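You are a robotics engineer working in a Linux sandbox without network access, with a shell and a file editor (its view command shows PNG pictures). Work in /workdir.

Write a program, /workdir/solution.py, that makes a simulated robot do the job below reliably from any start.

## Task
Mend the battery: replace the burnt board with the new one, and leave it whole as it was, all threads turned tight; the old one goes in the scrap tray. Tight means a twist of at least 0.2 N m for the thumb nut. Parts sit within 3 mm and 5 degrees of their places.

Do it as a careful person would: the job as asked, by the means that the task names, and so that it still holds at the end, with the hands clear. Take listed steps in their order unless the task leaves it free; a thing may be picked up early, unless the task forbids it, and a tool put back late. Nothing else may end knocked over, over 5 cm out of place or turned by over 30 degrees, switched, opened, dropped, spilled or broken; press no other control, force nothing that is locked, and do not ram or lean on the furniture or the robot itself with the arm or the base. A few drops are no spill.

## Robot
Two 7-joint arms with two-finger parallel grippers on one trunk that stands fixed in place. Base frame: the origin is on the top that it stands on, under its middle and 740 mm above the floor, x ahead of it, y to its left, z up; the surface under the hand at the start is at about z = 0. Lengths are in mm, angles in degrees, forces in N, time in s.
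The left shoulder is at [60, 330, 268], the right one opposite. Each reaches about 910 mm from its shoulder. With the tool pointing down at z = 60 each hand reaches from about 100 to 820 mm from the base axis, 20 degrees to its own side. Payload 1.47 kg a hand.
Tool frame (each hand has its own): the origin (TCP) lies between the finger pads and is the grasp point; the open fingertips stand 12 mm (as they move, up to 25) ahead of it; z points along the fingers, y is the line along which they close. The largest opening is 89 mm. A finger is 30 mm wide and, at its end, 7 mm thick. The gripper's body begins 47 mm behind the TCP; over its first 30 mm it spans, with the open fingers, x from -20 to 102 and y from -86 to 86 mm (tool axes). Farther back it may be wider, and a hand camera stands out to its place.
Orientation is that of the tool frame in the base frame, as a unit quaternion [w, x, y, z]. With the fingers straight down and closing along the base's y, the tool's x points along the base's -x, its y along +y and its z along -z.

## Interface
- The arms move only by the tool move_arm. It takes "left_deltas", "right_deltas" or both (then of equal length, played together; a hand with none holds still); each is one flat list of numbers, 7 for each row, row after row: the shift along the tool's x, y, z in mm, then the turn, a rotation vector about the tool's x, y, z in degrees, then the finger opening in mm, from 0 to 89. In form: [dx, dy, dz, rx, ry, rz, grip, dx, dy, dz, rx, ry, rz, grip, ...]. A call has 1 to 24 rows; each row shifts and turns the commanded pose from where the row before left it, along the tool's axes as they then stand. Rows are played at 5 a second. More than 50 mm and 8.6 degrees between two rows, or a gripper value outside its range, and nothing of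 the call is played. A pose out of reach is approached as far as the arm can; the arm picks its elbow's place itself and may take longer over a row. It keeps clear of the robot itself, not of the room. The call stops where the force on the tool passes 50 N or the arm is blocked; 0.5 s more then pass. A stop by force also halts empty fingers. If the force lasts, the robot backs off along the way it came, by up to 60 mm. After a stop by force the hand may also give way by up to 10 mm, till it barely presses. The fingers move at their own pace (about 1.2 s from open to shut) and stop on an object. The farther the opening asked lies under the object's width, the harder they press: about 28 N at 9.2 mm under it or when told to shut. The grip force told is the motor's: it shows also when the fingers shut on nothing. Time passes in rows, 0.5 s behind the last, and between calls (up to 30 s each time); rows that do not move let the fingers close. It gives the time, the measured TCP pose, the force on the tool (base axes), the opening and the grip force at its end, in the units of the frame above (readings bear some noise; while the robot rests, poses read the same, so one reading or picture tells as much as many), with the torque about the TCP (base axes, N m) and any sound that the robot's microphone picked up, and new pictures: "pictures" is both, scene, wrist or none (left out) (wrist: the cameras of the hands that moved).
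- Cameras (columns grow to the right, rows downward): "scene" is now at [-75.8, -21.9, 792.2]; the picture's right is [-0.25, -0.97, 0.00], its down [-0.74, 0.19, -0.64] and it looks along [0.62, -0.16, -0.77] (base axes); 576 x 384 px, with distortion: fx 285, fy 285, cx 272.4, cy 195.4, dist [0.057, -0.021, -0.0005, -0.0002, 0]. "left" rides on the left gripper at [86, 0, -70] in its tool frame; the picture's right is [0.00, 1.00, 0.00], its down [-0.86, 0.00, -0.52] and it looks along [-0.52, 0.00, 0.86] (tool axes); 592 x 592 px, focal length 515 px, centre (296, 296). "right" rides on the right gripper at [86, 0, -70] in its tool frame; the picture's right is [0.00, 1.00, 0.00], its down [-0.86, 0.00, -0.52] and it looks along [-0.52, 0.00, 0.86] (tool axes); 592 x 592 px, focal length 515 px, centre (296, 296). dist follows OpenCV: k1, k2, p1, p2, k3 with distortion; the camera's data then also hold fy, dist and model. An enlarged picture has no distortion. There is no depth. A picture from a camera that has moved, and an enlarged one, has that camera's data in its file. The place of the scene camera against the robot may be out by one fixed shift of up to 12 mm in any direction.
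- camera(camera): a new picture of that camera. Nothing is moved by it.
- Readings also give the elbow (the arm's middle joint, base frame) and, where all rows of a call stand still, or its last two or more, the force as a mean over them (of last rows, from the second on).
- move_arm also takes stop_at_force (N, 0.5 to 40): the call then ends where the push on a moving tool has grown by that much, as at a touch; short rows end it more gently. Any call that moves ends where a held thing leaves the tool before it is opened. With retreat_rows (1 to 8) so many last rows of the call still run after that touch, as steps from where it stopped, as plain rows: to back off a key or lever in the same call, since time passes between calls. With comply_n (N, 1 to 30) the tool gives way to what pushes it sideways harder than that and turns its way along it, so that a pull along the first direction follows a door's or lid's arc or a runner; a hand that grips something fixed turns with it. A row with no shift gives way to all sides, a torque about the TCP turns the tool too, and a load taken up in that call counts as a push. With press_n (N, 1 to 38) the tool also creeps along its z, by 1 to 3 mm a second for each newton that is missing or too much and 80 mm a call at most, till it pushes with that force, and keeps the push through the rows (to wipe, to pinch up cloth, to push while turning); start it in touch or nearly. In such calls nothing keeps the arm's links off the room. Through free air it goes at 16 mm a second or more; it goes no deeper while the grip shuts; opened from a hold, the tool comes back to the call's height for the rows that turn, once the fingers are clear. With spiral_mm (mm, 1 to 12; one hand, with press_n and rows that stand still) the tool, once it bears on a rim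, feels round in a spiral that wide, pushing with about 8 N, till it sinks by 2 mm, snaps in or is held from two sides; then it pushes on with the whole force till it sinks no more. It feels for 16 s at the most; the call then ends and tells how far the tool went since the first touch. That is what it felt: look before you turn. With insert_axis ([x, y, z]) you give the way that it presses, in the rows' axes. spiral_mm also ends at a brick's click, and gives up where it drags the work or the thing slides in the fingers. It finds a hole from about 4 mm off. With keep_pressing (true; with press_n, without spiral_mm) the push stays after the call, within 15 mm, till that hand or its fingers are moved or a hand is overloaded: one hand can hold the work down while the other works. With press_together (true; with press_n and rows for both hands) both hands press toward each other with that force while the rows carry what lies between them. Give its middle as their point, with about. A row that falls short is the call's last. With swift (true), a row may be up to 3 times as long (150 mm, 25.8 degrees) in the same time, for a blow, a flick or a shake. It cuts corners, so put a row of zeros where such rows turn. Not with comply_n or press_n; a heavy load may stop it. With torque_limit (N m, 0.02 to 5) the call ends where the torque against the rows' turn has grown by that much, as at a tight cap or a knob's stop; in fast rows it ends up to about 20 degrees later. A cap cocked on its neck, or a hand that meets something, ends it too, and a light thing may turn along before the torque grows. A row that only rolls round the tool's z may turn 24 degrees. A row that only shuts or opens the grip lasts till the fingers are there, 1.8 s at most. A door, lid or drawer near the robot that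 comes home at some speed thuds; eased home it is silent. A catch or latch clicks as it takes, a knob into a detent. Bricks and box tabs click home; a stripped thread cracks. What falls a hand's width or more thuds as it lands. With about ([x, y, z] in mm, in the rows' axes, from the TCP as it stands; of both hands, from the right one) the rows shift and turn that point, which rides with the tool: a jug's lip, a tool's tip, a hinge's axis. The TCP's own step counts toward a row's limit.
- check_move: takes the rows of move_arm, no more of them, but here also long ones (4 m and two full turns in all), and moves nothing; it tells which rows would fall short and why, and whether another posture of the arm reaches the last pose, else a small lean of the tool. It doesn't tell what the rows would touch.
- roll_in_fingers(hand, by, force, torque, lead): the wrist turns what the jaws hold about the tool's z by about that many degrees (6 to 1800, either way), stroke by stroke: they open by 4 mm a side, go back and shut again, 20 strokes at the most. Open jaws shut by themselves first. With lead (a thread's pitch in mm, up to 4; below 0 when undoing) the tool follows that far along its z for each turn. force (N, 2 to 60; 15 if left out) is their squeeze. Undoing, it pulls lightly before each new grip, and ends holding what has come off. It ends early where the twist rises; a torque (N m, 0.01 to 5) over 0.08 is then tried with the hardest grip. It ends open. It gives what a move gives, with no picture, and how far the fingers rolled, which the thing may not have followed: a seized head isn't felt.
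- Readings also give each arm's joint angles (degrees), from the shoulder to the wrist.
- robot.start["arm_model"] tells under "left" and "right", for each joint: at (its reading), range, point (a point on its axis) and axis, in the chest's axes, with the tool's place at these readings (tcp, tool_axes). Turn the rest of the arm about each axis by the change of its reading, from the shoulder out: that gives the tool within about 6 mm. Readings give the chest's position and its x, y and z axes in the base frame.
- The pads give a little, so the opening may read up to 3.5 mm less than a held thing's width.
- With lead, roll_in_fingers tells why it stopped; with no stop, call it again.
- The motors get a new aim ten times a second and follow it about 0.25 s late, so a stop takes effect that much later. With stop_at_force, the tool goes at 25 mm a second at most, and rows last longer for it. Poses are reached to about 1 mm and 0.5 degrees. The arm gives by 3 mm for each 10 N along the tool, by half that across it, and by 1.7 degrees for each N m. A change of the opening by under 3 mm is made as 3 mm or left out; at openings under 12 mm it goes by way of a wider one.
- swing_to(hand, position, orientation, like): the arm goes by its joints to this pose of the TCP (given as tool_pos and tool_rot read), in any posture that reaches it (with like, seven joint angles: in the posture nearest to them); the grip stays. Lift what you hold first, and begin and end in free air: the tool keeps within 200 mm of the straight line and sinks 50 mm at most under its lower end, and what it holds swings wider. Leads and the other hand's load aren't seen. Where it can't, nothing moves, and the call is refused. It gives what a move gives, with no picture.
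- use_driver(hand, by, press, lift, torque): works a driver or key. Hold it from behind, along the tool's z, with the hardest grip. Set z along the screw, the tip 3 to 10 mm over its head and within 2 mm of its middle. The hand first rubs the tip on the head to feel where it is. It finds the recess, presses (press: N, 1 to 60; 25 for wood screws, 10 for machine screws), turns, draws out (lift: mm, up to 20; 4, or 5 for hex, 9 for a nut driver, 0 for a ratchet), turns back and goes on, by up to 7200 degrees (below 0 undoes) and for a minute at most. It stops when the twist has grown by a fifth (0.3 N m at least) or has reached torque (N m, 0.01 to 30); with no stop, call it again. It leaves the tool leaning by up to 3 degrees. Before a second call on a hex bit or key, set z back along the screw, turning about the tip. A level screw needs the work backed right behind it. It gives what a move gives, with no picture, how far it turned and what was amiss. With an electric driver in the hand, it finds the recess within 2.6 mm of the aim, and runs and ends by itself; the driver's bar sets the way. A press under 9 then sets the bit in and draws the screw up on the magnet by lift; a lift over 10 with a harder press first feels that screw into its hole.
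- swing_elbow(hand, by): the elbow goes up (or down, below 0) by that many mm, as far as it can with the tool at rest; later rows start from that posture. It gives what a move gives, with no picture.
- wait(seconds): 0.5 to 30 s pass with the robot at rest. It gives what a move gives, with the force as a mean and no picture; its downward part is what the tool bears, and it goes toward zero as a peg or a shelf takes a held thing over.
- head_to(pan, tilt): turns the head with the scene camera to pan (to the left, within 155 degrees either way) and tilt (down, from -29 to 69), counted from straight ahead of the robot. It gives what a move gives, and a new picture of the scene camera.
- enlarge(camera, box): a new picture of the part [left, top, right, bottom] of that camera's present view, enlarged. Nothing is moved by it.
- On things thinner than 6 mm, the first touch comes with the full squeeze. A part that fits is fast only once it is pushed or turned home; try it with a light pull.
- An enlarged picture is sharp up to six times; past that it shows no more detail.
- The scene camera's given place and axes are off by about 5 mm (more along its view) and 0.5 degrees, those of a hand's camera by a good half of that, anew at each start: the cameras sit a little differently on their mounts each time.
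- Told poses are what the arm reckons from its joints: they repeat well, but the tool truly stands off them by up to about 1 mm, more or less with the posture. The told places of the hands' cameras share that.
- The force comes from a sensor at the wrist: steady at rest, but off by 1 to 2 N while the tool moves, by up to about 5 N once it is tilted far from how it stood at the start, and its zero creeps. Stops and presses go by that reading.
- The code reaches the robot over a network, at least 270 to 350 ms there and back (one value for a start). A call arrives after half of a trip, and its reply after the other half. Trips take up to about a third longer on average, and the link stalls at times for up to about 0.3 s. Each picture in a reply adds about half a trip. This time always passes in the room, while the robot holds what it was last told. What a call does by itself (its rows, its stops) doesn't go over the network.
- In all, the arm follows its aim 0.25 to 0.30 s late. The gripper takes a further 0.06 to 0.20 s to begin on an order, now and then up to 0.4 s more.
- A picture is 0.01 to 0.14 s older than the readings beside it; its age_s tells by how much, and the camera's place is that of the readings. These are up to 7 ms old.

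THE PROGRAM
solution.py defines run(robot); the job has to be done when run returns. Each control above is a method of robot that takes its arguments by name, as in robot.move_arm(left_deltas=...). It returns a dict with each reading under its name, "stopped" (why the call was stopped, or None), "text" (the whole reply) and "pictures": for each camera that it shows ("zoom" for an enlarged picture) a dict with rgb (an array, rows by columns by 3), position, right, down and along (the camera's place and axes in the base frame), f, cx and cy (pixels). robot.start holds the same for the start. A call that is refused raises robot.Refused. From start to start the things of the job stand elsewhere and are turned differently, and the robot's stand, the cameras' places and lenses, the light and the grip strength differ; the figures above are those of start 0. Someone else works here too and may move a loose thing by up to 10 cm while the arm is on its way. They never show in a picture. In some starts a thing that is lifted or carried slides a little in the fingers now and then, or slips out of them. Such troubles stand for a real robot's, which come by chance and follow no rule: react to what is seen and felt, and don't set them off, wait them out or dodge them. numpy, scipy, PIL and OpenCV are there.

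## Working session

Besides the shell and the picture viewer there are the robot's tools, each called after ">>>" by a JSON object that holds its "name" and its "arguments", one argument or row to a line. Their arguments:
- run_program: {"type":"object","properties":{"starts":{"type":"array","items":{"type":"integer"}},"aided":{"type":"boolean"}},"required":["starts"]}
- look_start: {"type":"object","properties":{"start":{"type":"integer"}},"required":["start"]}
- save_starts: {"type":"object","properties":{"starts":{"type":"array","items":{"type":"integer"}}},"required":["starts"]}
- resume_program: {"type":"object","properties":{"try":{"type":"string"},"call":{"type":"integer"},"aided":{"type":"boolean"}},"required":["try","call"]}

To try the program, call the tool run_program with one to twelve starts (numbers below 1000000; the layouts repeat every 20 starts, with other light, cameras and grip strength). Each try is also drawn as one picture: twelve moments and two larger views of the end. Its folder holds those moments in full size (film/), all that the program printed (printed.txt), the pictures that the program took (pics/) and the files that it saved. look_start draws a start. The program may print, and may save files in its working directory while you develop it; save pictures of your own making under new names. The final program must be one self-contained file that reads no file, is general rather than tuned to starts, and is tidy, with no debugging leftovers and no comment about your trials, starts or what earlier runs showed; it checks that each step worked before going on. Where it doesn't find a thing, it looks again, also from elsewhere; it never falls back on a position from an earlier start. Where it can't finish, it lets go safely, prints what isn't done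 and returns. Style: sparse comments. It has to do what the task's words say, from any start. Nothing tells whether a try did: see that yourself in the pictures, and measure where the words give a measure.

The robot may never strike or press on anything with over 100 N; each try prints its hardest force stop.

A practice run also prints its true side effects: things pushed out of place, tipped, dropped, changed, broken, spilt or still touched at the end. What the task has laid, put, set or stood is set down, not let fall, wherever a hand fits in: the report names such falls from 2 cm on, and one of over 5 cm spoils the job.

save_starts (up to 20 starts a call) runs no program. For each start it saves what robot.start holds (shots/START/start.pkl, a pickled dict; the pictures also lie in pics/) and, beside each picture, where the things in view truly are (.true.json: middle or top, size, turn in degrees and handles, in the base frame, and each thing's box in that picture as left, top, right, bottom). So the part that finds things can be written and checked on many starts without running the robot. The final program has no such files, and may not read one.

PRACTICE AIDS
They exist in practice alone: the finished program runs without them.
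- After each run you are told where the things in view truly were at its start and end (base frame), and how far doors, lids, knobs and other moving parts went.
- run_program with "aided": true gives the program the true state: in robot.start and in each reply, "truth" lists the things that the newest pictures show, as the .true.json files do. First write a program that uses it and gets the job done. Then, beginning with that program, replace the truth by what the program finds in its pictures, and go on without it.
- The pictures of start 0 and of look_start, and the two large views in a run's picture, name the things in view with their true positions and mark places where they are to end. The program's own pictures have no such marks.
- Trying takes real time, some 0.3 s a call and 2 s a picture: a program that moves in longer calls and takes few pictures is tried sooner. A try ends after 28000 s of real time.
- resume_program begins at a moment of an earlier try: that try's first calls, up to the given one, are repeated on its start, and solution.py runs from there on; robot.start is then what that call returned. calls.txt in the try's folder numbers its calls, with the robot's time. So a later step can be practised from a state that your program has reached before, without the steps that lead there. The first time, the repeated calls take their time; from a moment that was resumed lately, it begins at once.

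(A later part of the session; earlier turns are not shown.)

```bash
cd /workdir; ls runs/031_start131; grep -n "" runs/031_start131/log.txt | sed -n '95,200p' | cut -c1-220
```

```text
calls.txt
film
film.png
log.txt
pics
printed.txt
solution.py
95:      T (thumbn,[260,300,80],-52,0)
96:#72 move_ R  t119 n1 g0.0 p[259.3,300.4,99.2] yaw-2.7 tilt0.3 q[72,45,0,71,0,62,74] F[-3.3,-2.8,0.5] Mz-0.02 gap25.2/28 
97:      T (thumbn,[260,300,80],-48,0)
98:   loose [0.22 0.19 0.13 0.07 0.05 0.05 0.04 0.04 0.04 0.04 0.03]
99:#73 move_ R  t126 n24 g13.0 p[261.4,300.2,99.9] yaw-167.8 tilt0.2 q[50,51,34,70,-29,67,-105] F[1.7,-1.3,-3.5] Mz-0.01 gap26.0/28 
100:      T (thumbn,[260,300,80],-170,0)
101:#74 move_ R  t133 n24 g13.0 p[261.1,300.2,100.4] yaw-167.5 tilt0.1 q[50,50,34,70,-28,67,-106] F[-0.1,-1.8,-3.4] Mz-0.01 gap26.0/28 
102:      T (thumbn,[260,300,81],69,0)
103:#75 move_ R  t140 n24 g13.0 p[260.9,300.2,100.7] yaw-167.5 tilt0.1 q[50,50,34,70,-28,67,-106] F[0.0,-1.7,-3.8] Mz0.03 gap26.0/28 
104:      T (thumbn,[260,300,82],-52,0)
105:#76 move_ R  t147 n24 g13.0 p[260.9,300.4,101.9] yaw-167.6 tilt0.2 q[51,50,34,70,-28,66,-106] F[0.3,-2.3,-3.0] Mz0.03 gap25.6/28 
106:      T (thumbn,[260,300,82],-174,0)
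107:#77 move_ R  t154 n24 g13.0 p[260.6,300.2,102.8] yaw-167.5 tilt0.3 q[51,50,34,70,-28,67,-106] F[-0.8,-2.7,-2.4] Mz-0.02 gap25.2/28 
108:      T (thumbn,[260,300,83],60,0)
109:#78 move_ R {'stop_at_force': 5} t156 n4 g13.0 p[260.6,300.2,102.8] yaw-167.5 tilt0.3 q[50,50,34,70,-28,66,-106] F[-0.7,-2.5,0.0] Mz0.01 gap25.2/28 stopped in row 3 (right hand): TOUCH
110:#79 move_ R  t163 n24 g13.0 p[260.9,300.4,101.0] yaw-167.3 tilt0.2 q[50,51,35,70,-29,67,-105] F[0.0,-2.3,-3.9] Mz0.01 gap25.2/28 
111:      T (thumbn,[260,300,84],-61,0)
112:#80 move_ R  t170 n24 g13.0 p[261.3,300.6,102.5] yaw-167.6 tilt0.3 q[50,50,34,70,-28,67,-105] F[1.9,0.1,-3.3] Mz-0.01 gap25.2/28 
113:      T (thumbn,[260,300,84],178,0)
114:#81 move_ R  t177 n24 g13.0 p[261.1,300.6,102.8] yaw-167.3 tilt0.1 q[50,51,36,70,-29,67,-105] F[-0.3,-2.8,-3.2] Mz0.00 gap25.2/28 
115:      T (thumbn,[260,300,85],57,0)
116:#82 move_ R  t184 n24 g13.0 p[260.9,300.9,105.3] yaw-167.5 tilt0.4 q[50,50,35,70,-29,67,-105] F[1.0,-1.8,-0.5] Mz-0.01 gap25.2/28 
117:      T (thumbn,[260,301,87],-63,0)
118:#83 move_ R {'stop_at_force': 5} t185 n4 g13.0 p[259.8,301.2,113.9] yaw-167.5 tilt0.3 q[50,50,35,69,-28,68,-105] F[-0.3,0.0,-0.7] Mz0.00 gap25.2/28 
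119:      T (thumbn,[259,301,96],-63,0)
120:#84 move_ R  t187 n2 g13.0 p[260.2,301.7,153.6] yaw-167.6 tilt0.3 q[51,48,36,66,-27,73,-106] F[-0.2,-0.3,-0.1] Mz0.00 gap13.2/0 stopped in row 2 (right hand): the held thing left the tool; the commanded pose is now t
121:      T (thumbn,[247,289,85],-42,89)
122:#85 move_ R  t188 n2 g13.0 p[259.8,301.7,194.1] yaw-167.5 tilt0.3 q[52,47,36,61,-26,79,-107] F[-0.3,-0.2,-0.1] Mz0.00 gap13.2/0 
123:      T (thumbn,[247,289,85],-41,90)
124:#86 check R ok
125:#87 move_ R  t190 n3 g89.0 p[260.1,300.9,239.9] yaw-167.5 tilt0.4 q[54,46,36,53,-25,86,-109] F[-0.7,-0.8,0.3] Mz0.00 gap76.4/0 
126:#88 move_ R {'pictures': 'wrist'} t191 n1 g89.0 p[260.2,301.3,240.0] yaw-167.5 tilt0.4 q[54,46,36,53,-25,86,-109] F[-0.4,0.1,-0.5] Mz-0.01 gap88.8/0 
127:   sight thumb nut 0 (247.6 289.7 70.0|0.0 0.0) (245.2 287.7 70.0|-0.0 0.0) 0.40 0.65
128:   sight thumb nut 0 (247.6 289.7 70.0|0.0 0.0) (244.0 286.8 74.9|-0.1 2.8) 0.43 0.62
129:   sight thumb nut 1 (247.6 289.7 70.0|0.0 0.0) (247.5 287.4 70.0|0.0 0.0) 0.50 0.75
130:   sight thumb nut 1 (247.6 289.7 70.0|0.0 0.0) (246.3 286.6 71.1|-0.4 11.4) 0.62 0.96
131:   sight thumb nut 2 (243.6 287.7 70.0|48.5 0.0) (245.6 288.6 70.1|49.1 0.0) 0.81 0.80
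132:   sight thumb nut 2 (243.6 287.7 70.0|48.5 0.0) (244.5 289.2 72.3|49.0 3.2) 0.83 0.81
133:   sight thumb nut 0 (244.0 289.7 80.0|0.0 0.0) (241.8 287.0 80.0|-0.0 0.0) 0.42 0.60
134:   sight thumb nut 0 (244.0 289.7 80.0|0.0 0.0) (240.1 286.9 86.5|-0.0 4.3) 0.42 0.52
135:   sight thumb nut 1 (244.0 289.7 80.0|0.0 0.0) (243.6 287.1 80.0|-0.0 0.0) 0.46 0.67
136:   sight thumb nut 1 (244.0 289.7 80.0|0.0 0.0) (243.3 286.8 78.9|0.6 7.3) 0.51 0.80
137:   sight thumb nut 2 (241.0 287.7 80.0|48.5 0.0) (242.8 287.8 79.9|47.9 0.0) 0.72 0.87
138:   sight thumb nut 2 (241.0 287.7 80.0|48.5 0.0) (241.8 289.0 77.5|48.9 6.6) 0.85 0.84
139:   seen thumb nut 0.81 (245.6 288.6 70.1|49.1 0.0) 2
140:   way thumb nut right 21.3 grip 180/0 (340.0 -60.0 0.0|-60.0 0.0) rolls -156 123 stretch 570 413 z 210
141:#89 check R ok
142:#90 move_ R  t196 n7 g60.0 p[241.9,284.6,168.8] yaw-131.0 tilt0.3 q[45,44,43,73,-30,72,-139] F[-0.2,0.1,-0.1] Mz-0.01 gap60.1/0 
143:#91 move_ R {'pictures': 'wrist'} t197 n1 g60.0 p[242.0,284.6,168.7] yaw-131.1 tilt0.3 q[45,44,43,73,-30,72,-139] F[-0.5,0.0,-0.2] Mz0.00 gap60.1/0 
144:   sight thumb nut 0 (243.6 286.6 72.0|0.0 0.0) (245.2 289.6 72.0|-0.0 0.0) 0.48 0.89
145:   sight thumb nut 0 (243.6 286.6 72.0|0.0 0.0) (241.9 284.6 80.0|-0.1 4.8) 0.54 0.86
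146:   sight thumb nut 1 (243.6 286.6 72.0|0.0 0.0) (248.4 290.9 72.0|-0.0 0.0) 0.56 1.00
147:   sight thumb nut 1 (243.6 286.6 72.0|0.0 0.0) (242.2 285.0 83.9|-0.2 6.2) 0.64 0.99
148:   sight thumb nut 2 (249.6 285.6 72.0|149.9 0.0) (250.4 286.4 72.0|154.3 0.0) 0.24 0.78
149:   sight thumb nut 2 (249.6 285.6 72.0|149.9 0.0) (249.8 284.7 72.6|151.9 3.8) 0.28 0.78
150:   seen thumb nut 0.56 (248.4 290.9 72.0|-0.0 0.0) 1
151:   way thumb nut right 6.3 grip 90/57 (340.0 -60.0 0.0|-90.0 0.0) rolls -45 117 stretch 405 251 z 153
152:#92 check R ok
153:#93 move_ R  t204 n23 g60.0 p[248.6,221.6,137.4] yaw90.1 tilt57.0 q[3,47,69,138,13,-29,-60] F[0.4,0.4,-0.6] Mz0.05 gap60.1/0 
154:#94 move_ R {'pictures': 'wrist'} t205 n1 g60.0 p[248.7,221.5,137.6] yaw90.1 tilt57.0 q[3,47,69,138,13,-29,-60] F[0.4,0.4,-0.6] Mz0.06 gap60.1/0 
155:   sight thumb nut 0 (245.9 289.4 72.0|0.0 0.0) (245.1 288.5 72.0|-0.0 0.0) 0.38 0.97
156:   sight thumb nut 0 (245.9 289.4 72.0|0.0 0.0) (244.2 288.3 72.3|-0.3 5.0) 0.42 1.00
157:   sight thumb nut 1 (245.9 289.4 72.0|0.0 0.0) (245.1 291.0 72.0|-0.0 0.0) 0.40 1.00
158:   sight thumb nut 1 (245.9 289.4 72.0|0.0 0.0) (244.5 292.8 68.2|-5.4 13.0) 0.61 0.89
159:   sight thumb nut 2 (246.9 281.4 72.0|48.5 0.0) (246.1 287.9 72.2|48.4 0.0) 0.76 0.59
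160:   sight thumb nut 2 (246.9 281.4 72.0|48.5 0.0) (245.9 285.9 75.8|49.2 1.4) 0.81 0.59
161:   seen thumb nut 0.76 (246.1 287.9 72.2|48.4 0.0) 2
162:   way thumb nut right 19.2 grip 180/0 (340.0 -60.0 0.0|-60.0 0.0) rolls -155 123 stretch 570 413 z 155
163:#95 swing R {'by': 300} t209 n0 g p[248.5,221.7,138.2] yaw90.3 tilt57.1 q[23,31,37,136,-30,-32,-8] F[0.5,0.5,-0.8] Mz0.09 gap60.1/0 right hand out of reach, approached as far as the arm can: row 1
164:#96 check R ok
165:#97 move_ R  t215 n23 g60.0 p[242.7,283.3,170.5] yaw-131.6 tilt0.2 q[35,55,66,72,-50,81,-130] F[-0.1,0.1,-0.4] Mz-0.01 gap60.1/0 
166:#98 move_ R {'pictures': 'wrist'} t216 n1 g60.0 p[242.5,283.2,170.6] yaw-131.6 tilt0.3 q[35,55,66,72,-50,81,-130] F[0.1,0.1,-0.4] Mz-0.01 gap60.1/0 
167:   sight thumb nut 0 (244.6 285.9 72.0|0.0 0.0) (245.6 288.9 72.1|0.0 0.0) 0.40 0.89
168:   sight thumb nut 0 (244.6 285.9 72.0|0.0 0.0) (242.2 284.6 79.3|-0.2 5.5) 0.56 0.80
169:   sight thumb nut 1 (244.6 285.9 72.0|0.0 0.0) (248.3 290.5 72.0|-0.0 0.0) 0.58 1.00
170:   sight thumb nut 1 (244.6 285.9 72.0|0.0 0.0) (242.9 285.3 82.5|-0.3 7.3) 0.64 0.99
171:   sight thumb nut 2 (250.6 285.9 72.0|154.3 0.0) (248.0 287.6 72.0|176.7 0.0) 0.26 0.66
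172:   sight thumb nut 2 (250.6 285.9 72.0|154.3 0.0) (245.8 284.8 76.1|172.6 4.5) 0.26 0.68
173:   seen thumb nut 0.58 (248.3 290.5 72.0|-0.0 0.0) 1
174:   way thumb nut right 6.4 grip 90/57 (340.0 -60.0 0.0|-90.0 0.0) rolls -45 117 stretch 405 251 z 153
175:#99 swing R {'by': 300} t220 n0 g p[242.5,283.2,170.6] yaw-131.6 tilt0.3 q[35,55,66,72,-50,81,-130] F[0.0,0.2,-0.6] Mz-0.01 gap60.1/0 right hand out of reach, approached as far as the arm can: row 1
176:#100 check R ok
177:#101 move_ R  t226 n23 g60.0 p[248.6,221.3,138.1] yaw90.3 tilt56.8 q[22,31,38,137,-29,-31,-9] F[0.4,0.7,-0.7] Mz0.05 gap60.1/0 
178:#102 move_ R {'pictures': 'wrist'} t227 n1 g60.0 p[248.4,221.3,138.1] yaw90.3 tilt56.8 q[22,31,38,137,-29,-31,-9] F[0.3,0.6,-0.7] Mz0.04 gap60.1/0 
179:   sight thumb nut 0 (245.8 288.0 72.0|0.0 0.0) (244.6 288.7 72.0|-0.0 0.0) 0.44 0.98
180:   sight thumb nut 0 (245.8 288.0 72.0|0.0 0.0) (243.5 289.3 69.9|-0.2 8.3) 0.54 1.00
181:   sight thumb nut 1 (245.8 288.0 72.0|0.0 0.0) (244.9 290.9 72.0|-0.0 0.0) 0.46 0.98
182:   sight thumb nut 1 (245.8 288.0 72.0|0.0 0.0) (244.1 292.3 69.1|-4.5 13.6) 0.64 0.89
183:   sight thumb nut 2 (245.8 282.0 72.0|48.5 0.0) (245.7 287.9 72.2|48.5 0.0) 0.78 0.60
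184:   sight thumb nut 2 (245.8 282.0 72.0|48.5 0.0) (245.6 286.3 75.3|48.8 0.9) 0.81 0.59
185:   seen thumb nut 0.78 (245.7 287.9 72.2|48.5 0.0) 2
186:   way thumb nut right 19.2 grip 180/0 (340.0 -60.0 0.0|-60.0 0.0) rolls -155 123 stretch 570 413 z 155
187:#103 check R ok
188:#104 move_ R  t235 n23 g60.0 p[242.7,283.6,170.4] yaw-131.4 tilt0.3 q[35,56,66,71,-50,82,-131] F[-0.1,0.3,-0.3] Mz-0.01 gap60.1/0 
189:#105 move_ R {'pictures': 'wrist'} t236 n1 g60.0 p[242.6,283.6,170.6] yaw-131.5 tilt0.2 q[35,55,66,71,-50,82,-131] F[-0.2,0.3,-0.3] Mz-0.01 gap60.1/0 
190:   sight thumb nut 0 (243.7 286.9 72.0|0.0 0.0) (245.7 288.7 72.1|-0.0 0.0) 0.40 0.87
191:   sight thumb nut 0 (243.7 286.9 72.0|0.0 0.0) (243.0 285.4 78.1|0.0 1.6) 0.52 0.99
192:   sight thumb nut 1 (243.7 286.9 72.0|0.0 0.0) (247.3 291.2 72.0|0.0 0.0) 0.50 1.00
193:   sight thumb nut 1 (243.7 286.9 72.0|0.0 0.0) (243.4 285.8 81.4|-0.3 6.1) 0.66 0.99
194:   sight thumb nut 2 (249.7 285.9 72.0|154.3 0.0) (248.0 287.3 72.0|170.4 0.0) 0.17 0.65
195:   sight thumb nut 2 (249.7 285.9 72.0|154.3 0.0) (246.7 287.9 70.8|171.5 3.0) 0.30 0.58
196:   seen thumb nut 0.51 (243.4 285.8 81.4|-0.3 6.1) 1
197:   MISSING thumb nut
198:#106 move_ R  t238 n2 g60.0 p[242.7,284.2,211.3] yaw-131.5 tilt0.3 q[37,53,67,67,-47,86,-132] F[-0.2,0.1,-0.4] Mz-0.01 gap60.1/0 
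199:#107 swing R {'by': 300} t239 n0 g p[242.4,283.9,210.4] yaw-131.5 tilt0.2 q[55,38,27,69,-17,75,-146] F[-0.4,0.0,-0.5] Mz-0.01 gap60.1/0 right hand out of reach, approached as far as the arm can: row 1
200:#108 check R ok
```

```bash
cd /workdir; ls runs/031_start131/pics | head -60 | tr '\n' ' '; grep -n "pictures\|head_" runs/031_start131/log.txt | cut -c1-60 | head -30; cat dev/mont.py; cat tmp/tr.py
```

```text
000_left.json 000_left.png 000_right.json 000_right.png 000_scene.json 000_scene.png 001_scene.json 001_scene.png 005_left.json 005_left.png 009_left.json 009_left.png 013_left.json 013_left.png 017_left.json 017_left.png 019_scene.json 019_scene.png 026_left.json 026_left.png 030_left.json 030_left.png 034_left.json 034_left.png 039_left.json 039_left.png 042_left.json 042_left.png 052_right.json 052_right.png 056_right.json 056_right.png 060_right.json 060_right.png 063_right.json 063_right.png 067_right.json 067_right.png 072_right.json 072_right.png 114_right.json 114_right.png 117_right.json 117_right.png 121_right.json 121_right.png 126_right.json 126_right.png 131_right.json 131_right.png 134_right.json 134_right.png 140_right.json 140_right.png 143_right.json 143_right.png 148_right.json 148_right.png 151_right.json 151_right.png 2:#1 head_ R {'pan': 0.0, 'tilt': 58.9283419391537} t2 n0 g 
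7:#5 move_ L {'pictures': 'wrist'} t8 n1 g89.0 p[390.7,508.1
10:#8 move_ L {'pictures': 'wrist'} t13 n1 g89.0 p[390.8,507
14:#11 move_ L {'pictures': 'wrist'} t18 n1 g89.0 p[391.1,50
17:#14 move_ L {'pictures': 'wrist'} t23 n1 g89.0 p[390.6,50
18:#15 head_ R {'pan': 17.700427788667195, 'tilt': 57.686339
29:#20 move_ L {'pictures': 'wrist'} t42 n1 g89.0 p[266.0,25
32:#23 move_ L {'pictures': 'wrist'} t46 n1 g89.0 p[267.7,31
35:#26 move_ L {'pictures': 'wrist'} t50 n1 g89.0 p[264.3,15
39:#30 move_ L {'pictures': 'wrist'} t57 n1 g89.0 p[267.2,29
42:#33 move_ L {'pictures': 'wrist'} t61 n1 g89.0 p[263.8,17
50:#40 move_ R {'pictures': 'wrist'} t77 n1 g89.0 p[260.3,24
53:#43 move_ R {'pictures': 'wrist'} t80 n1 g89.0 p[260.0,30
56:#46 move_ R {'pictures': 'wrist'} t86 n1 g89.0 p[261.2,14
59:#49 move_ R {'pictures': 'wrist'} t90 n1 g89.0 p[260.5,28
62:#52 move_ R {'pictures': 'wrist'} t95 n1 g89.0 p[260.1,16
68:#56 move_ R {'pictures': 'wrist'} t100 n1 g60.0 p[260.8,3
126:#88 move_ R {'pictures': 'wrist'} t191 n1 g89.0 p[260.2,
143:#91 move_ R {'pictures': 'wrist'} t197 n1 g60.0 p[242.0,
154:#94 move_ R {'pictures': 'wrist'} t205 n1 g60.0 p[248.7,
166:#98 move_ R {'pictures': 'wrist'} t216 n1 g60.0 p[242.5,
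178:#102 move_ R {'pictures': 'wrist'} t227 n1 g60.0 p[248.4
189:#105 move_ R {'pictures': 'wrist'} t236 n1 g60.0 p[242.6
202:#110 move_ R {'pictures': 'wrist'} t242 n1 g89.0 p[245.5
219:#113 move_ R {'pictures': 'wrist'} t248 n1 g60.0 p[242.2
231:#117 move_ R {'pictures': 'wrist'} t253 n1 g89.0 p[245.6
247:#120 move_ R {'pictures': 'wrist'} t259 n1 g89.0 p[246.3
264:#123 move_ R {'pictures': 'wrist'} t268 n1 g60.0 p[241.5
275:#126 move_ R {'pictures': 'wrist'} t276 n1 g60.0 p[248.7
287:#130 move_ R {'pictures': 'wrist'} t288 n1 g60.0 p[242.2
import sys
from PIL import Image, ImageDraw
out, cols, w = sys.argv[1], int(sys.argv[2]), int(sys.argv[3]); fs = sys.argv[4:]
ims=[Image.open(f).convert('RGB') for f in fs]
ims=[im.resize((w,int(im.height*w/im.width)),Image.LANCZOS) for im in ims]
h=max(i.height for i in ims)
W=Image.new('RGB',(w*cols,h*((len(ims)+cols-1)//cols)))
for j,(im,f) in enumerate(zip(ims,fs)):
    ImageDraw.Draw(im).text((3,3),'/'.join(f.split('/')[-3::2]),fill=(255,0,255))
    W.paste(im,((j%cols)*w,(j//cols)*h))
W.save(out)
import sys; sys.path.insert(0,'dev')
from vt import *
hull=lattice(np.linspace(-1, 1, 5), (-1, 0, 1), (0, 2)) * (48,26,8)
ims=[]
for n,b,c in ((242,flat(761.7,-102.1,67.9,-19.6),(788,-112)),(310,flat(774.8,-94.1,67.3,159),(801,-105))):
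    v=load('runs/027_start116/pics/%d_right'%n,18); v=v.behind(apply(b,hull))
    T,l=search(TRAY,[v],c,45,0.0,2.5); print(show(T),l)
    for d in range(-10,45,5):
        T2=flat(832,-117,0,159.2)@pose((d,0,0)); print(d,[('%.2f'%evidence([v],p.colour,apply(T2,p.points)).mean()) for p in TRAY.patches], '%.2f'%likeness(TRAY,[v],T2))
    o=np.uint8(v.rgb).copy(); T2=flat(832,-117,0,159.2)
    for p in TRAY.patches:
        P=apply(T2,p.points); e=evidence([v],p.colour,P)
        for q,s in zip(v.project(P),e): cv2.circle(o,tuple(np.int32(q)),3,(0,255,0) if s>.3 else (255,255,0) if s>-.3 else (0,0,255),-1)
    ims+= [o,classes(v)]
sheet(ims,2,500)
```

```bash
cd /workdir; d=runs/031_start131/pics; python3 dev/mont.py tmp/a.png 3 500 $d/114_right.png $d/117_right.png $d/121_right.png
```

```text
(no output)
```

View /workdir/tmp/a.png

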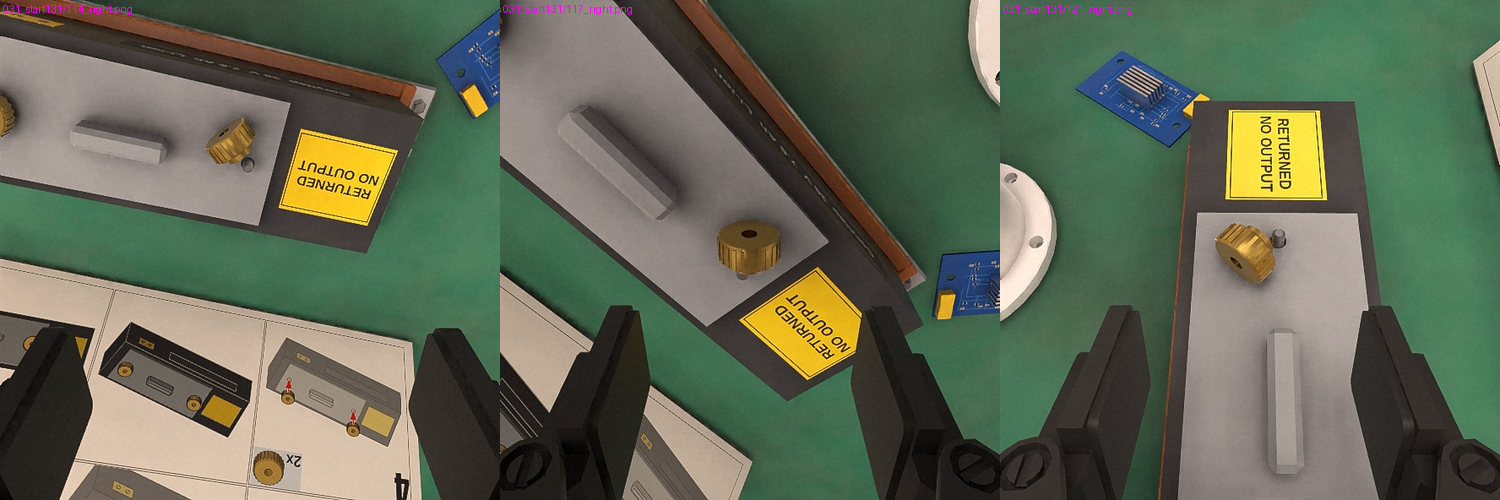

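```bash
cd /workdir; grep -n "left the tool\|seen thumb\|MISSING\|T (thumbn\|way thumb" runs/031_start144/log.txt | awk -F: '{ if ($0 ~ /T \(thumbn/) { last=$0 } else { if (last) print last; last=""; print } }' | cut -c1-170 | head -90
```

```text
106:      T (thumbn,[267,44,86],-66,59)
108:#74 move_ R  t163 n24 g13.0 p[262.0,48.9,154.7] yaw-179.7 tilt0.2 q[25,-2,36,132,1,50,-119] F[0.0,-0.2,0.2] Mz0.00 gap12.9/0 stopped in row 1 (right hand): the held t
109:      T (thumbn,[289,27,80],155,180)
110:   MISSING thumb nut
133:   seen thumb nut 1.00 (286.2 26.6 80.0|4.2 0.0) 1
134:   way thumb nut left 6.0 grip -120/57 (260.0 280.0 0.0|-0.1 0.0) rolls 100 -10 stretch 280 244 z 159
147:   seen thumb nut 0.96 (289.8 29.6 80.0|-9.9 0.0) 1
154:      T (thumbn,[287,24,80],151,180)
156:   MISSING thumb nut
180:   seen thumb nut 1.00 (284.4 23.0 80.0|3.7 0.0) 1
181:   way thumb nut left 6.5 grip 60/57 (260.0 280.0 0.0|0.0 0.0) rolls -123 -10 stretch 450 244 z 159
186:   way thumb nut left 6.5 grip 60/57 (280.0 280.0 0.0|0.0 0.0) rolls -123 -9 stretch 450 264 z 159
191:   way thumb nut left 7.2 grip 90/57 (260.0 280.0 0.0|0.0 0.0) rolls -144 -10 stretch 523 244 z 160
202:   seen thumb nut 0.92 (286.8 20.7 80.0|7.4 0.0) 1
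206:#111 move_ L  t230 n1 g13.2 p[286.9,9.9,107.8] yaw90.5 tilt56.9 q[81,38,-17,94,-12,100,156] F[1.4,0.2,-1.3] Mz0.18 gap12.9/0 stopped in row 1 (left hand): the held th
207:      T (thumbn,[287,33,80],148,180)
210:   MISSING thumb nut
227:   seen thumb nut 0.92 (287.0 36.6 80.0|4.7 0.0) 1
228:   way thumb nut right 6.1 grip 150/57 (340.0 280.0 0.0|-180.0 0.0) rolls -109 -104 stretch 420 559 z 159
241:   seen thumb nut 0.92 (291.2 30.9 80.0|-10.7 0.0) 1
248:      T (thumbn,[279,37,80],150,180)
251:   MISSING thumb nut
274:   seen thumb nut 0.98 (280.3 36.1 70.0|-0.0 0.0) 1
275:   way thumb nut right 12.3 grip 30/57 (340.0 280.0 0.0|179.9 0.0) rolls 75 -104 stretch 205 559 z 152
285:   seen thumb nut 0.92 (279.7 36.3 72.0|-0.0 0.0) 1
315:      T (thumbn,[354,283,13],-91,90)
327:   seen thumb nut 0.96 (357.2 281.8 -0.0|179.8 0.0) 2
328:   way thumb nut right 2.5 grip 180/0 (260.0 300.0 0.0|119.9 0.0) rolls 64 -79 stretch 607 487 z 83
339:   seen thumb nut 0.70 (356.8 281.6 0.0|-178.1 0.0) 2
364:      T (thumbn,[261,295,8],-6,0)
377:   seen thumb nut 1.00 (262.3 294.3 0.0|0.0 0.0) 0
448:      T (thumbn,[400,-79,8],42,0)
460:   seen thumb nut 0.92 (400.7 -80.1 0.0|-0.0 0.0) 0
520:#265 move_ L {'stop_at_force': 12} t570 n5 g6.0 p[259.8,-19.9,98.6] yaw-90.0 tilt0.3 q[115,0,-54,140,-1,39,-28] F[0.5,-0.3,-0.1] Mz0.00 gap6.1/0 stopped in row 5 (lef
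522:   MISSING burnt board
681:   way thumb nut right 1.0 grip 0/0 (260.0 50.2 78.0|-60.0 0.0) rolls 72 122 stretch 581 364 z 156
694:   seen thumb nut 0.88 (262.0 294.7 0.1|-0.0 0.0) 0
705:      T (thumbn,[261,294,63],-7,1)
707:#350 move_ R  t728 n24 g13.2 p[264.3,227.2,157.1] yaw50.1 tilt0.0 q[44,31,32,91,-18,62,31] F[-0.3,0.1,0.0] Mz0.01 gap13.3/0 heard: thud / stopped in row 9 (right hand
708:      T (thumbn,[263,247,8],20,0)
709:   MISSING thumb nut
720:   seen thumb nut 1.00 (263.6 246.2 0.0|-0.0 0.0) 0
721:   way thumb nut right 0.0 grip 0/0 (261.1 48.8 78.0|-60.1 0.0) rolls 71 122 stretch 535 363 z 158
731:   seen thumb nut 0.90 (264.2 246.4 0.1|0.0 0.0) 0
835:      T (thumbn,[260,49,79],-176,0)
849:   way thumb nut right 0.0 grip 90/0 (261.2 -90.9 78.0|-90.0 0.0) rolls -54 50 stretch 347 251 z 156
859:   seen thumb nut 0.90 (401.0 -79.5 0.1|0.0 0.0) 0
968:      T (thumbn,[261,-91,79],110,0)
986:   seen thumb nut 0.85 (261.9 49.1 78.2|-0.0 0.3) 0
993:   seen thumb nut 1.00 (261.5 -91.5 72.0|-0.0 0.0) 0
```

```bash
cd /workdir; sed -n '110,160p' runs/031_start144/log.txt | cut -c1-190; grep "pictures\|head_" runs/031_start144/log.txt | cut -d' ' -f1 | paste - <(ls runs/031_start144/pics/*.png | xargs -n1 basename | tail -n +4) | head -30 | tr '\n' ';'
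```

```text
   MISSING thumb nut
#75 move_ R  t164 n2 g13.0 p[262.0,48.9,194.9] yaw-179.5 tilt0.2 q[25,-6,35,128,4,56,-122] F[0.2,0.1,0.3] Mz0.00 gap12.9/0 
#76 check R ok
#77 move_ R  t166 n3 g89.0 p[261.6,48.4,240.4] yaw-179.5 tilt0.3 q[25,-10,34,123,6,64,-123] F[-0.4,0.3,0.6] Mz0.00 gap78.9/0 
#78 move_ R {'pictures': 'wrist'} t167 n1 g89.0 p[262.0,48.4,240.2] yaw-179.5 tilt0.2 q[25,-9,34,123,6,64,-123] F[-0.1,-0.1,0.2] Mz0.00 gap88.7/0 
   sight thumb nut 0 (324.4 16.5 0.0|0.0 0.0) (327.6 19.1 0.0|-0.0 0.0) 0.60 1.00
   sight thumb nut 0 (324.4 16.5 0.0|0.0 0.0) (326.8 19.2 1.1|-0.0 1.5) 0.60 1.00
   sight thumb nut 1 (324.4 16.5 0.0|0.0 0.0) (324.4 16.5 0.0|0.0 0.0) 0.00 1.00
   sight thumb nut 1 (324.4 16.5 0.0|0.0 0.0) (324.4 16.5 0.0|0.0 0.0) 0.00 1.00
   sight thumb nut 2 (328.4 23.5 0.0|-161.7 0.0) (328.2 23.5 -0.0|-164.6 0.0) 0.65 0.82
   sight thumb nut 2 (328.4 23.5 0.0|-161.7 0.0) (328.2 23.5 -0.0|-165.8 0.9) 0.65 0.79
   sight thumb nut 0 (285.7 26.8 70.0|0.0 0.0) (291.1 25.6 70.0|-8.7 0.0) 0.74 1.00
   sight thumb nut 0 (285.7 26.8 70.0|0.0 0.0) (290.2 25.9 66.0|0.1 11.5) 1.00 1.00
   sight thumb nut 1 (285.7 26.8 70.0|0.0 0.0) (291.3 25.5 70.1|-0.0 0.0) 0.98 1.00
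   sight thumb nut 1 (285.7 26.8 70.0|0.0 0.0) (289.5 26.0 73.6|0.0 0.4) 1.00 1.00
   sight thumb nut 2 (283.7 21.8 70.0|74.9 0.0) (285.7 19.6 70.0|71.8 0.0) 0.22 0.75
   sight thumb nut 2 (283.7 21.8 70.0|74.9 0.0) (286.5 20.1 68.3|71.6 2.5) 0.24 0.75
   sight thumb nut 0 (282.1 27.8 80.0|0.0 0.0) (286.1 26.6 80.0|13.9 0.0) 0.64 1.00
   sight thumb nut 0 (282.1 27.8 80.0|0.0 0.0) (284.5 27.0 78.0|8.2 10.3) 0.96 1.00
   sight thumb nut 1 (282.1 27.8 80.0|0.0 0.0) (286.2 26.6 80.0|4.2 0.0) 1.00 1.00
   sight thumb nut 1 (282.1 27.8 80.0|0.0 0.0) (287.4 26.5 77.2|0.0 1.0) 1.00 1.00
   sight thumb nut 2 (276.1 24.8 80.0|70.5 0.0) (281.8 22.5 80.0|84.2 0.0) 0.22 0.75
   sight thumb nut 2 (276.1 24.8 80.0|70.5 0.0) (280.0 22.0 80.8|74.6 1.1) 0.22 0.75
   seen thumb nut 1.00 (286.2 26.6 80.0|4.2 0.0) 1
   way thumb nut left 6.0 grip -120/57 (260.0 280.0 0.0|-0.1 0.0) rolls 100 -10 stretch 280 244 z 159
#79 check R ok
#80 move_ R  t175 n24 g89.0 p[220.7,-521.5,578.0] yaw68.4 tilt0.1 q[-16,-23,-17,74,-8,127,-106] F[-0.1,0.1,0.2] Mz0.00 gap88.7/0 
#81 check L ok
#82 move_ L  t182 n24 g60.0 p[317.9,313.6,353.7] yaw-19.3 tilt30.3 q[53,-48,-45,124,-2,99,2] F[0.0,-0.3,1.6] Mz0.02 gap59.8/0 
#83 move_ L  t186 n17 g60.0 p[317.3,84.7,146.7] yaw-119.9 tilt57.2 q[102,-75,-92,148,-25,49,-79] F[-0.7,-0.3,2.7] Mz0.06 gap59.8/0 
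#84 move_ L {'pictures': 'wrist'} t187 n1 g60.0 p[317.3,84.8,146.8] yaw-119.9 tilt57.2 q[102,-75,-92,148,-25,49,-79] F[-0.8,-0.3,2.8] Mz0.08 gap59.8/0 
   sight thumb nut 0 (288.2 31.6 80.0|0.0 0.0) (289.8 29.5 80.0|-10.4 0.0) 0.51 0.95
   sight thumb nut 0 (288.2 31.6 80.0|0.0 0.0) (290.6 30.6 76.8|-8.4 10.2) 0.90 0.93
   sight thumb nut 1 (288.2 31.6 80.0|0.0 0.0) (289.8 29.6 80.0|-9.9 0.0) 0.96 0.95
   sight thumb nut 1 (288.2 31.6 80.0|0.0 0.0) (288.8 27.4 74.4|-0.1 1.1) 0.96 0.94
   sight thumb nut 2 (296.2 37.6 80.0|-161.7 0.0) (297.9 38.9 80.0|-150.0 0.0) 0.20 0.62
   sight thumb nut 2 (296.2 37.6 80.0|-161.7 0.0) (298.5 34.3 77.5|-158.3 1.5) 0.19 0.64
   seen thumb nut 0.96 (289.8 29.6 80.0|-9.9 0.0) 1
#85 move_ L  t189 n2 g36.0 p[307.1,63.7,128.7] yaw-119.9 tilt57.2 q[106,-74,-95,149,-27,43,-78] F[-0.7,-0.4,2.6] Mz0.06 gap36.0/0 
#86 move_ L  t190 n2 g36.0 p[310.0,64.5,127.4] yaw-119.9 tilt57.1 q[107,-74,-95,149,-27,44,-79] F[-0.8,-0.5,2.7] Mz0.07 gap36.0/0 
#87 move_ L {'stop_at_force': 8} t193 n10 g36.0 p[294.7,38.3,107.8] yaw-119.9 tilt57.2 q[112,-73,-100,150,-30,36,-77] F[-0.6,-0.4,2.8] Mz0.05 gap36.0/0 
#88 move_ L  t195 n1 g13.2 p[295.8,38.8,109.3] yaw-119.4 tilt57.4 q[112,-73,-100,150,-30,36,-77] F[0.0,0.3,7.1] Mz0.07 gap13.3/1 
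      T (thumbn,[287,24,79],151,180)
#89 move_ L  t197 n1 g36.0 p[295.6,38.9,109.3] yaw-119.3 tilt57.3 q[112,-73,-100,150,-29,36,-77] F[-0.7,-0.5,2.6] Mz0.04 gap36.0/0 
      T (thumbn,[287,24,80],151,180)
#90 move_ L  t198 n3 g36.0 p[323.8,89.0,145.9] yaw-119.8 tilt57.1 q[102,-75,-92,147,-25,50,-80] F[-0.8,-0.5,2.5] Mz0.07 gap36.0/0 
   MISSING thumb nut
#91 move_ L  t200 n2 g36.0 p[324.5,89.5,185.7] yaw-119.8 tilt57.1 q[100,-75,-85,146,-21,53,-77] F[-0.8,-0.5,2.6] Mz0.08 gap36.0/0 
#92 swing L {'by': 300} t202 n0 g p[324.7,88.7,185.6] yaw-119.8 tilt57.1 q[68,-10,-55,143,49,71,-134] F[-0.9,-0.4,2.3] Mz0.08 gap36.0/0 left hand out of reach, approached as far as the arm c
#93 check L ok
#94 move_ L  t205 n10 g89.0 p[287.0,28.6,241.6] yaw-147.5 tilt0.4 q[64,-18,-10,133,-3,65,-91] F[0.3,0.0,-0.1] Mz0.00 gap88.7/0 
#1	001_scene.png;#7	008_left.png;#10	012_left.png;#13	016_left.png;#16	020_left.png;#19	023_left.png;#25	032_right.png;#28	035_right.png;#31	039_right.png;#35	044_right.png;#38	048_right.png;#43	054_right.png;#78	101_right.png;#84	109_left.png;#95	122_left.png;#107	135_left.png;#117	146_left.png;#123	153_right.png;#135	166_right.png;#138	170_right.png;#150	183_right.png;#161	195_right.png;#165	200_right.png;#176	212_right.png;#186	223_right.png;#191	228_right.png;#221	262_right.png;#229	271_right.png;#233	275_right.png;#243	286_right.png;
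```

```bash
cd /workdir; cat dev/t_nut.py dev/fake.py dev/sub.py; ls runs | tr '\n' ' '; echo; grep -c "seen thumb nut.* [12]$" runs/0{26,27,28,29,30,31}*/log.txt | grep -v ":0"; grep "calibrated" runs/031_start131/log.txt
```

```text
exec(open('dev/vt.py').read())
def test(f,mount,xy,gap=89,z=0):
    a=FakeArm(); a.mount=mount; v=load(f,gap,arm=a); ims=[]
    rough,like=search(NUT,[v],xy,20,z,2.5); print(f,'%.2f'%like,show(rough))
    for nm,S in (('up',NUT),('flip',UPTURNED_NUT),('edge',STANDING_NUT)):
        s,l=search(S,[v],rough[:2,3],14,z,1.0)
        T,ag=fit(S,[v],s,(6,6,.3,.1,.1,6),(10,6,4,3)); print('   ',nm,'%.2f'%l,show(s),show(T),'agree %.2f like %.2f'%(ag,likeness(S,[v],T)))
        o=draw(v,S,T,5); c=np.int32(v.project(T[:3,3]+12*Z)*5); o=np.pad(o,((200,200),(200,200),(0,0))); ims.append(o[c[1]:c[1]+400,c[0]:c[0]+400])
    return ims
if __name__=='__main__':
    m=pose([-1.4,0.02,6.35],[-0.03,0.07,0.06]); ims=[]
    for n in (111,115,118,121): ims+=test(f'runs/018_start17/pics/{n}_left',m,(189,-3))
    m=pose([-2.9,-0.02,-2.54],[-0.11,-0.03,-0.02])
    for n,xy,g in ((325,(513,-149),89),(328,(513,-149),60),(312,(460,-160),60)): ims+=test(f'runs/018_start5/pics/{n}_right',m,xy,g)
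    sheet(ims,6,300)
"""offline planner check from truth + start pictures"""
import sys,pickle,os,time
os.chdir('/workdir/tmp'); exec(compile(open('/workdir/solution.py').read(),'/workdir/solution.py','exec'))
sys.path.insert(0,'/workdir/dev'); from table import truth
for i in map(int,sys.argv[1:]):
    class R:
        start=pickle.load(open(f'/workdir/shots/{i}/start.pkl','rb')); Refused=KeyError
    log=lambda *a: None
    j=Job(R); b=j.bench; th=truth(i); t0=time.time()
    th.setdefault('new board',dict(centre=(230,520),yaw=20)); th.setdefault('scrap tray',dict(centre=(250,-420),yaw=-90)); th.setdefault('leaflet',dict(centre=(730,205),yaw=0))
    for t,n in ((b.pack,'scooter pack'),(b.tray,'scrap tray'),(b.new,'new board'),(b.leaflet,'leaflet')): t.pose=flat(*th[n]['centre'][:2],0,th[n]['yaw'])
    p=R.start['pictures']; b.map([View(p[a.side],a) for a in j.arms]+[View(p['scene'])]); j.lay_out_pack()
    loc=apply(inv(b.pack.pose),GROUND); b.free|=(b.to_things(GROUND)>10)&(b.to_robot(GROUND)>0)&(norm(loc)<330)&(loc[...,1]>-330)
    for t in b.things: t.fitters=j.arms
    st=np.array([[j.stud_strain(a,x) for x in STUDS_X] for a in j.arms]); j.active=j.arms[int(np.argmin(st.sum(1)))]
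    print('S%d back %.0f'%(i,b.back),st.ravel(),j.active.side)
    def rep(thing,goals):
        n=0
        for ws in j.choices(thing,goals):
            for w in ws[:40]:
                a=w.arm; f=thing.pose@w.grip.pose; l=w.goal.pose@w.grip.pose; n+=1
                r=next(b.routes(a,raised(f,LIFT),a.roll(f),backed(l,HOVER),thing,w.grip),None)
                if r: break
            else: continue
            break
        else: print('    NO WAY',thing.name); return
        if thing in (b.old,b.new) or n>1 or w.cost>4: print('    ',thing.name,a.side,'%.1f'%w.cost,'grip %.0f/%.0f'%(yaw_of(w.grip.pose),tilt_of(w.grip.pose)*np.sign(w.grip.pose[2,0])),show(w.goal.pose),'roll %.0f %.0f stretch %.0f %.0f'%(a.roll(f),a.roll(l),a.stretch(f),a.stretch(l)),'z',int(r[1][2,3]),'n',n,'' if w.goals is goals else 'RELAY')
        thing.pose=w.goal.pose; j.active=a
        if w.goals is not goals: rep(thing,goals)
    for t in b.nuts+[b.hatch]: rep(t,b.spots(t))
    print('     aside',*[(inv(b.pack.pose)@t.pose)[:2,3].round() for t in b.nuts+[b.hatch]])
    rep(b.old,j.scrap_goals()); rep(b.new,[Goal(0,b.pack,j.seat)]); rep(b.hatch,[Goal(0,b.pack,j.lid)])
def sub(path, old, new):
    path='/workdir/dev/'+path
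    s=open(path).read()
    assert s.count(old)==1,(path,old,s.count(old))
    open(path,'w').write(s.replace(old,new))
003_start1 004_start3 005_start3 006_start3 007_start3 008_start3 009_start0 009_start12 009_start4 010_start3 011_start23 011_start42 012_start23 012_start42 012_start68 012_start95 013_start3 014_start3 015_start0 015_start3 016_start0 017_start0 017_start10 017_start16 017_start5 017_start6 017_start9 018_start14 018_start17 018_start4 018_start5 019_start2 019_start9 020_start10 020_start7 021_start101 021_start102 021_start106 021_start107 021_start108 021_start111 021_start112 021_start113 021_start115 021_start116 021_start118 021_start119 022_start1 022_start11 022_start13 022_start17 022_start18 022_start7 023_start100 023_start105 023_start106 023_start109 023_start110 023_start126 023_start146 023_start166 024_start100 024_start102 024_start104 024_start106 024_start107 024_start111 024_start112 024_start118 025_start100 025_start107 025_start111 026_start101 026_start103 026_start105 026_start107 026_start108 026_start109 026_start110 026_start113 027_start114 027_start115 027_start116 027_start117 027_start119 027_start127 027_start131 027_start137 027_start144 027_start152 027_start158 027_start161 028_start144 029_start144 030_start144 031_start116 031_start131 031_start144 031_start200 031_start201 031_start202 031_start203 031_start205 031_start206 031_start207 031_start208 031_start211 
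runs/026_start107/log.txt:1
runs/027_start116/log.txt:10
runs/031_start131/log.txt:42
runs/031_start144/log.txt:10
runs/031_start202/log.txt:1
   calibrated left (259.9 259.9 0.0|-89.9 0.0) 0.95 [-4.98 -1.86  3.46] [ 0.08 -0.07 -0.35]
   calibrated right (260.2 260.9 -0.0|-90.1 0.0) 0.97 [ 0.44  0.18 -2.48] [ 0.1  -0.19 -0.14]
```

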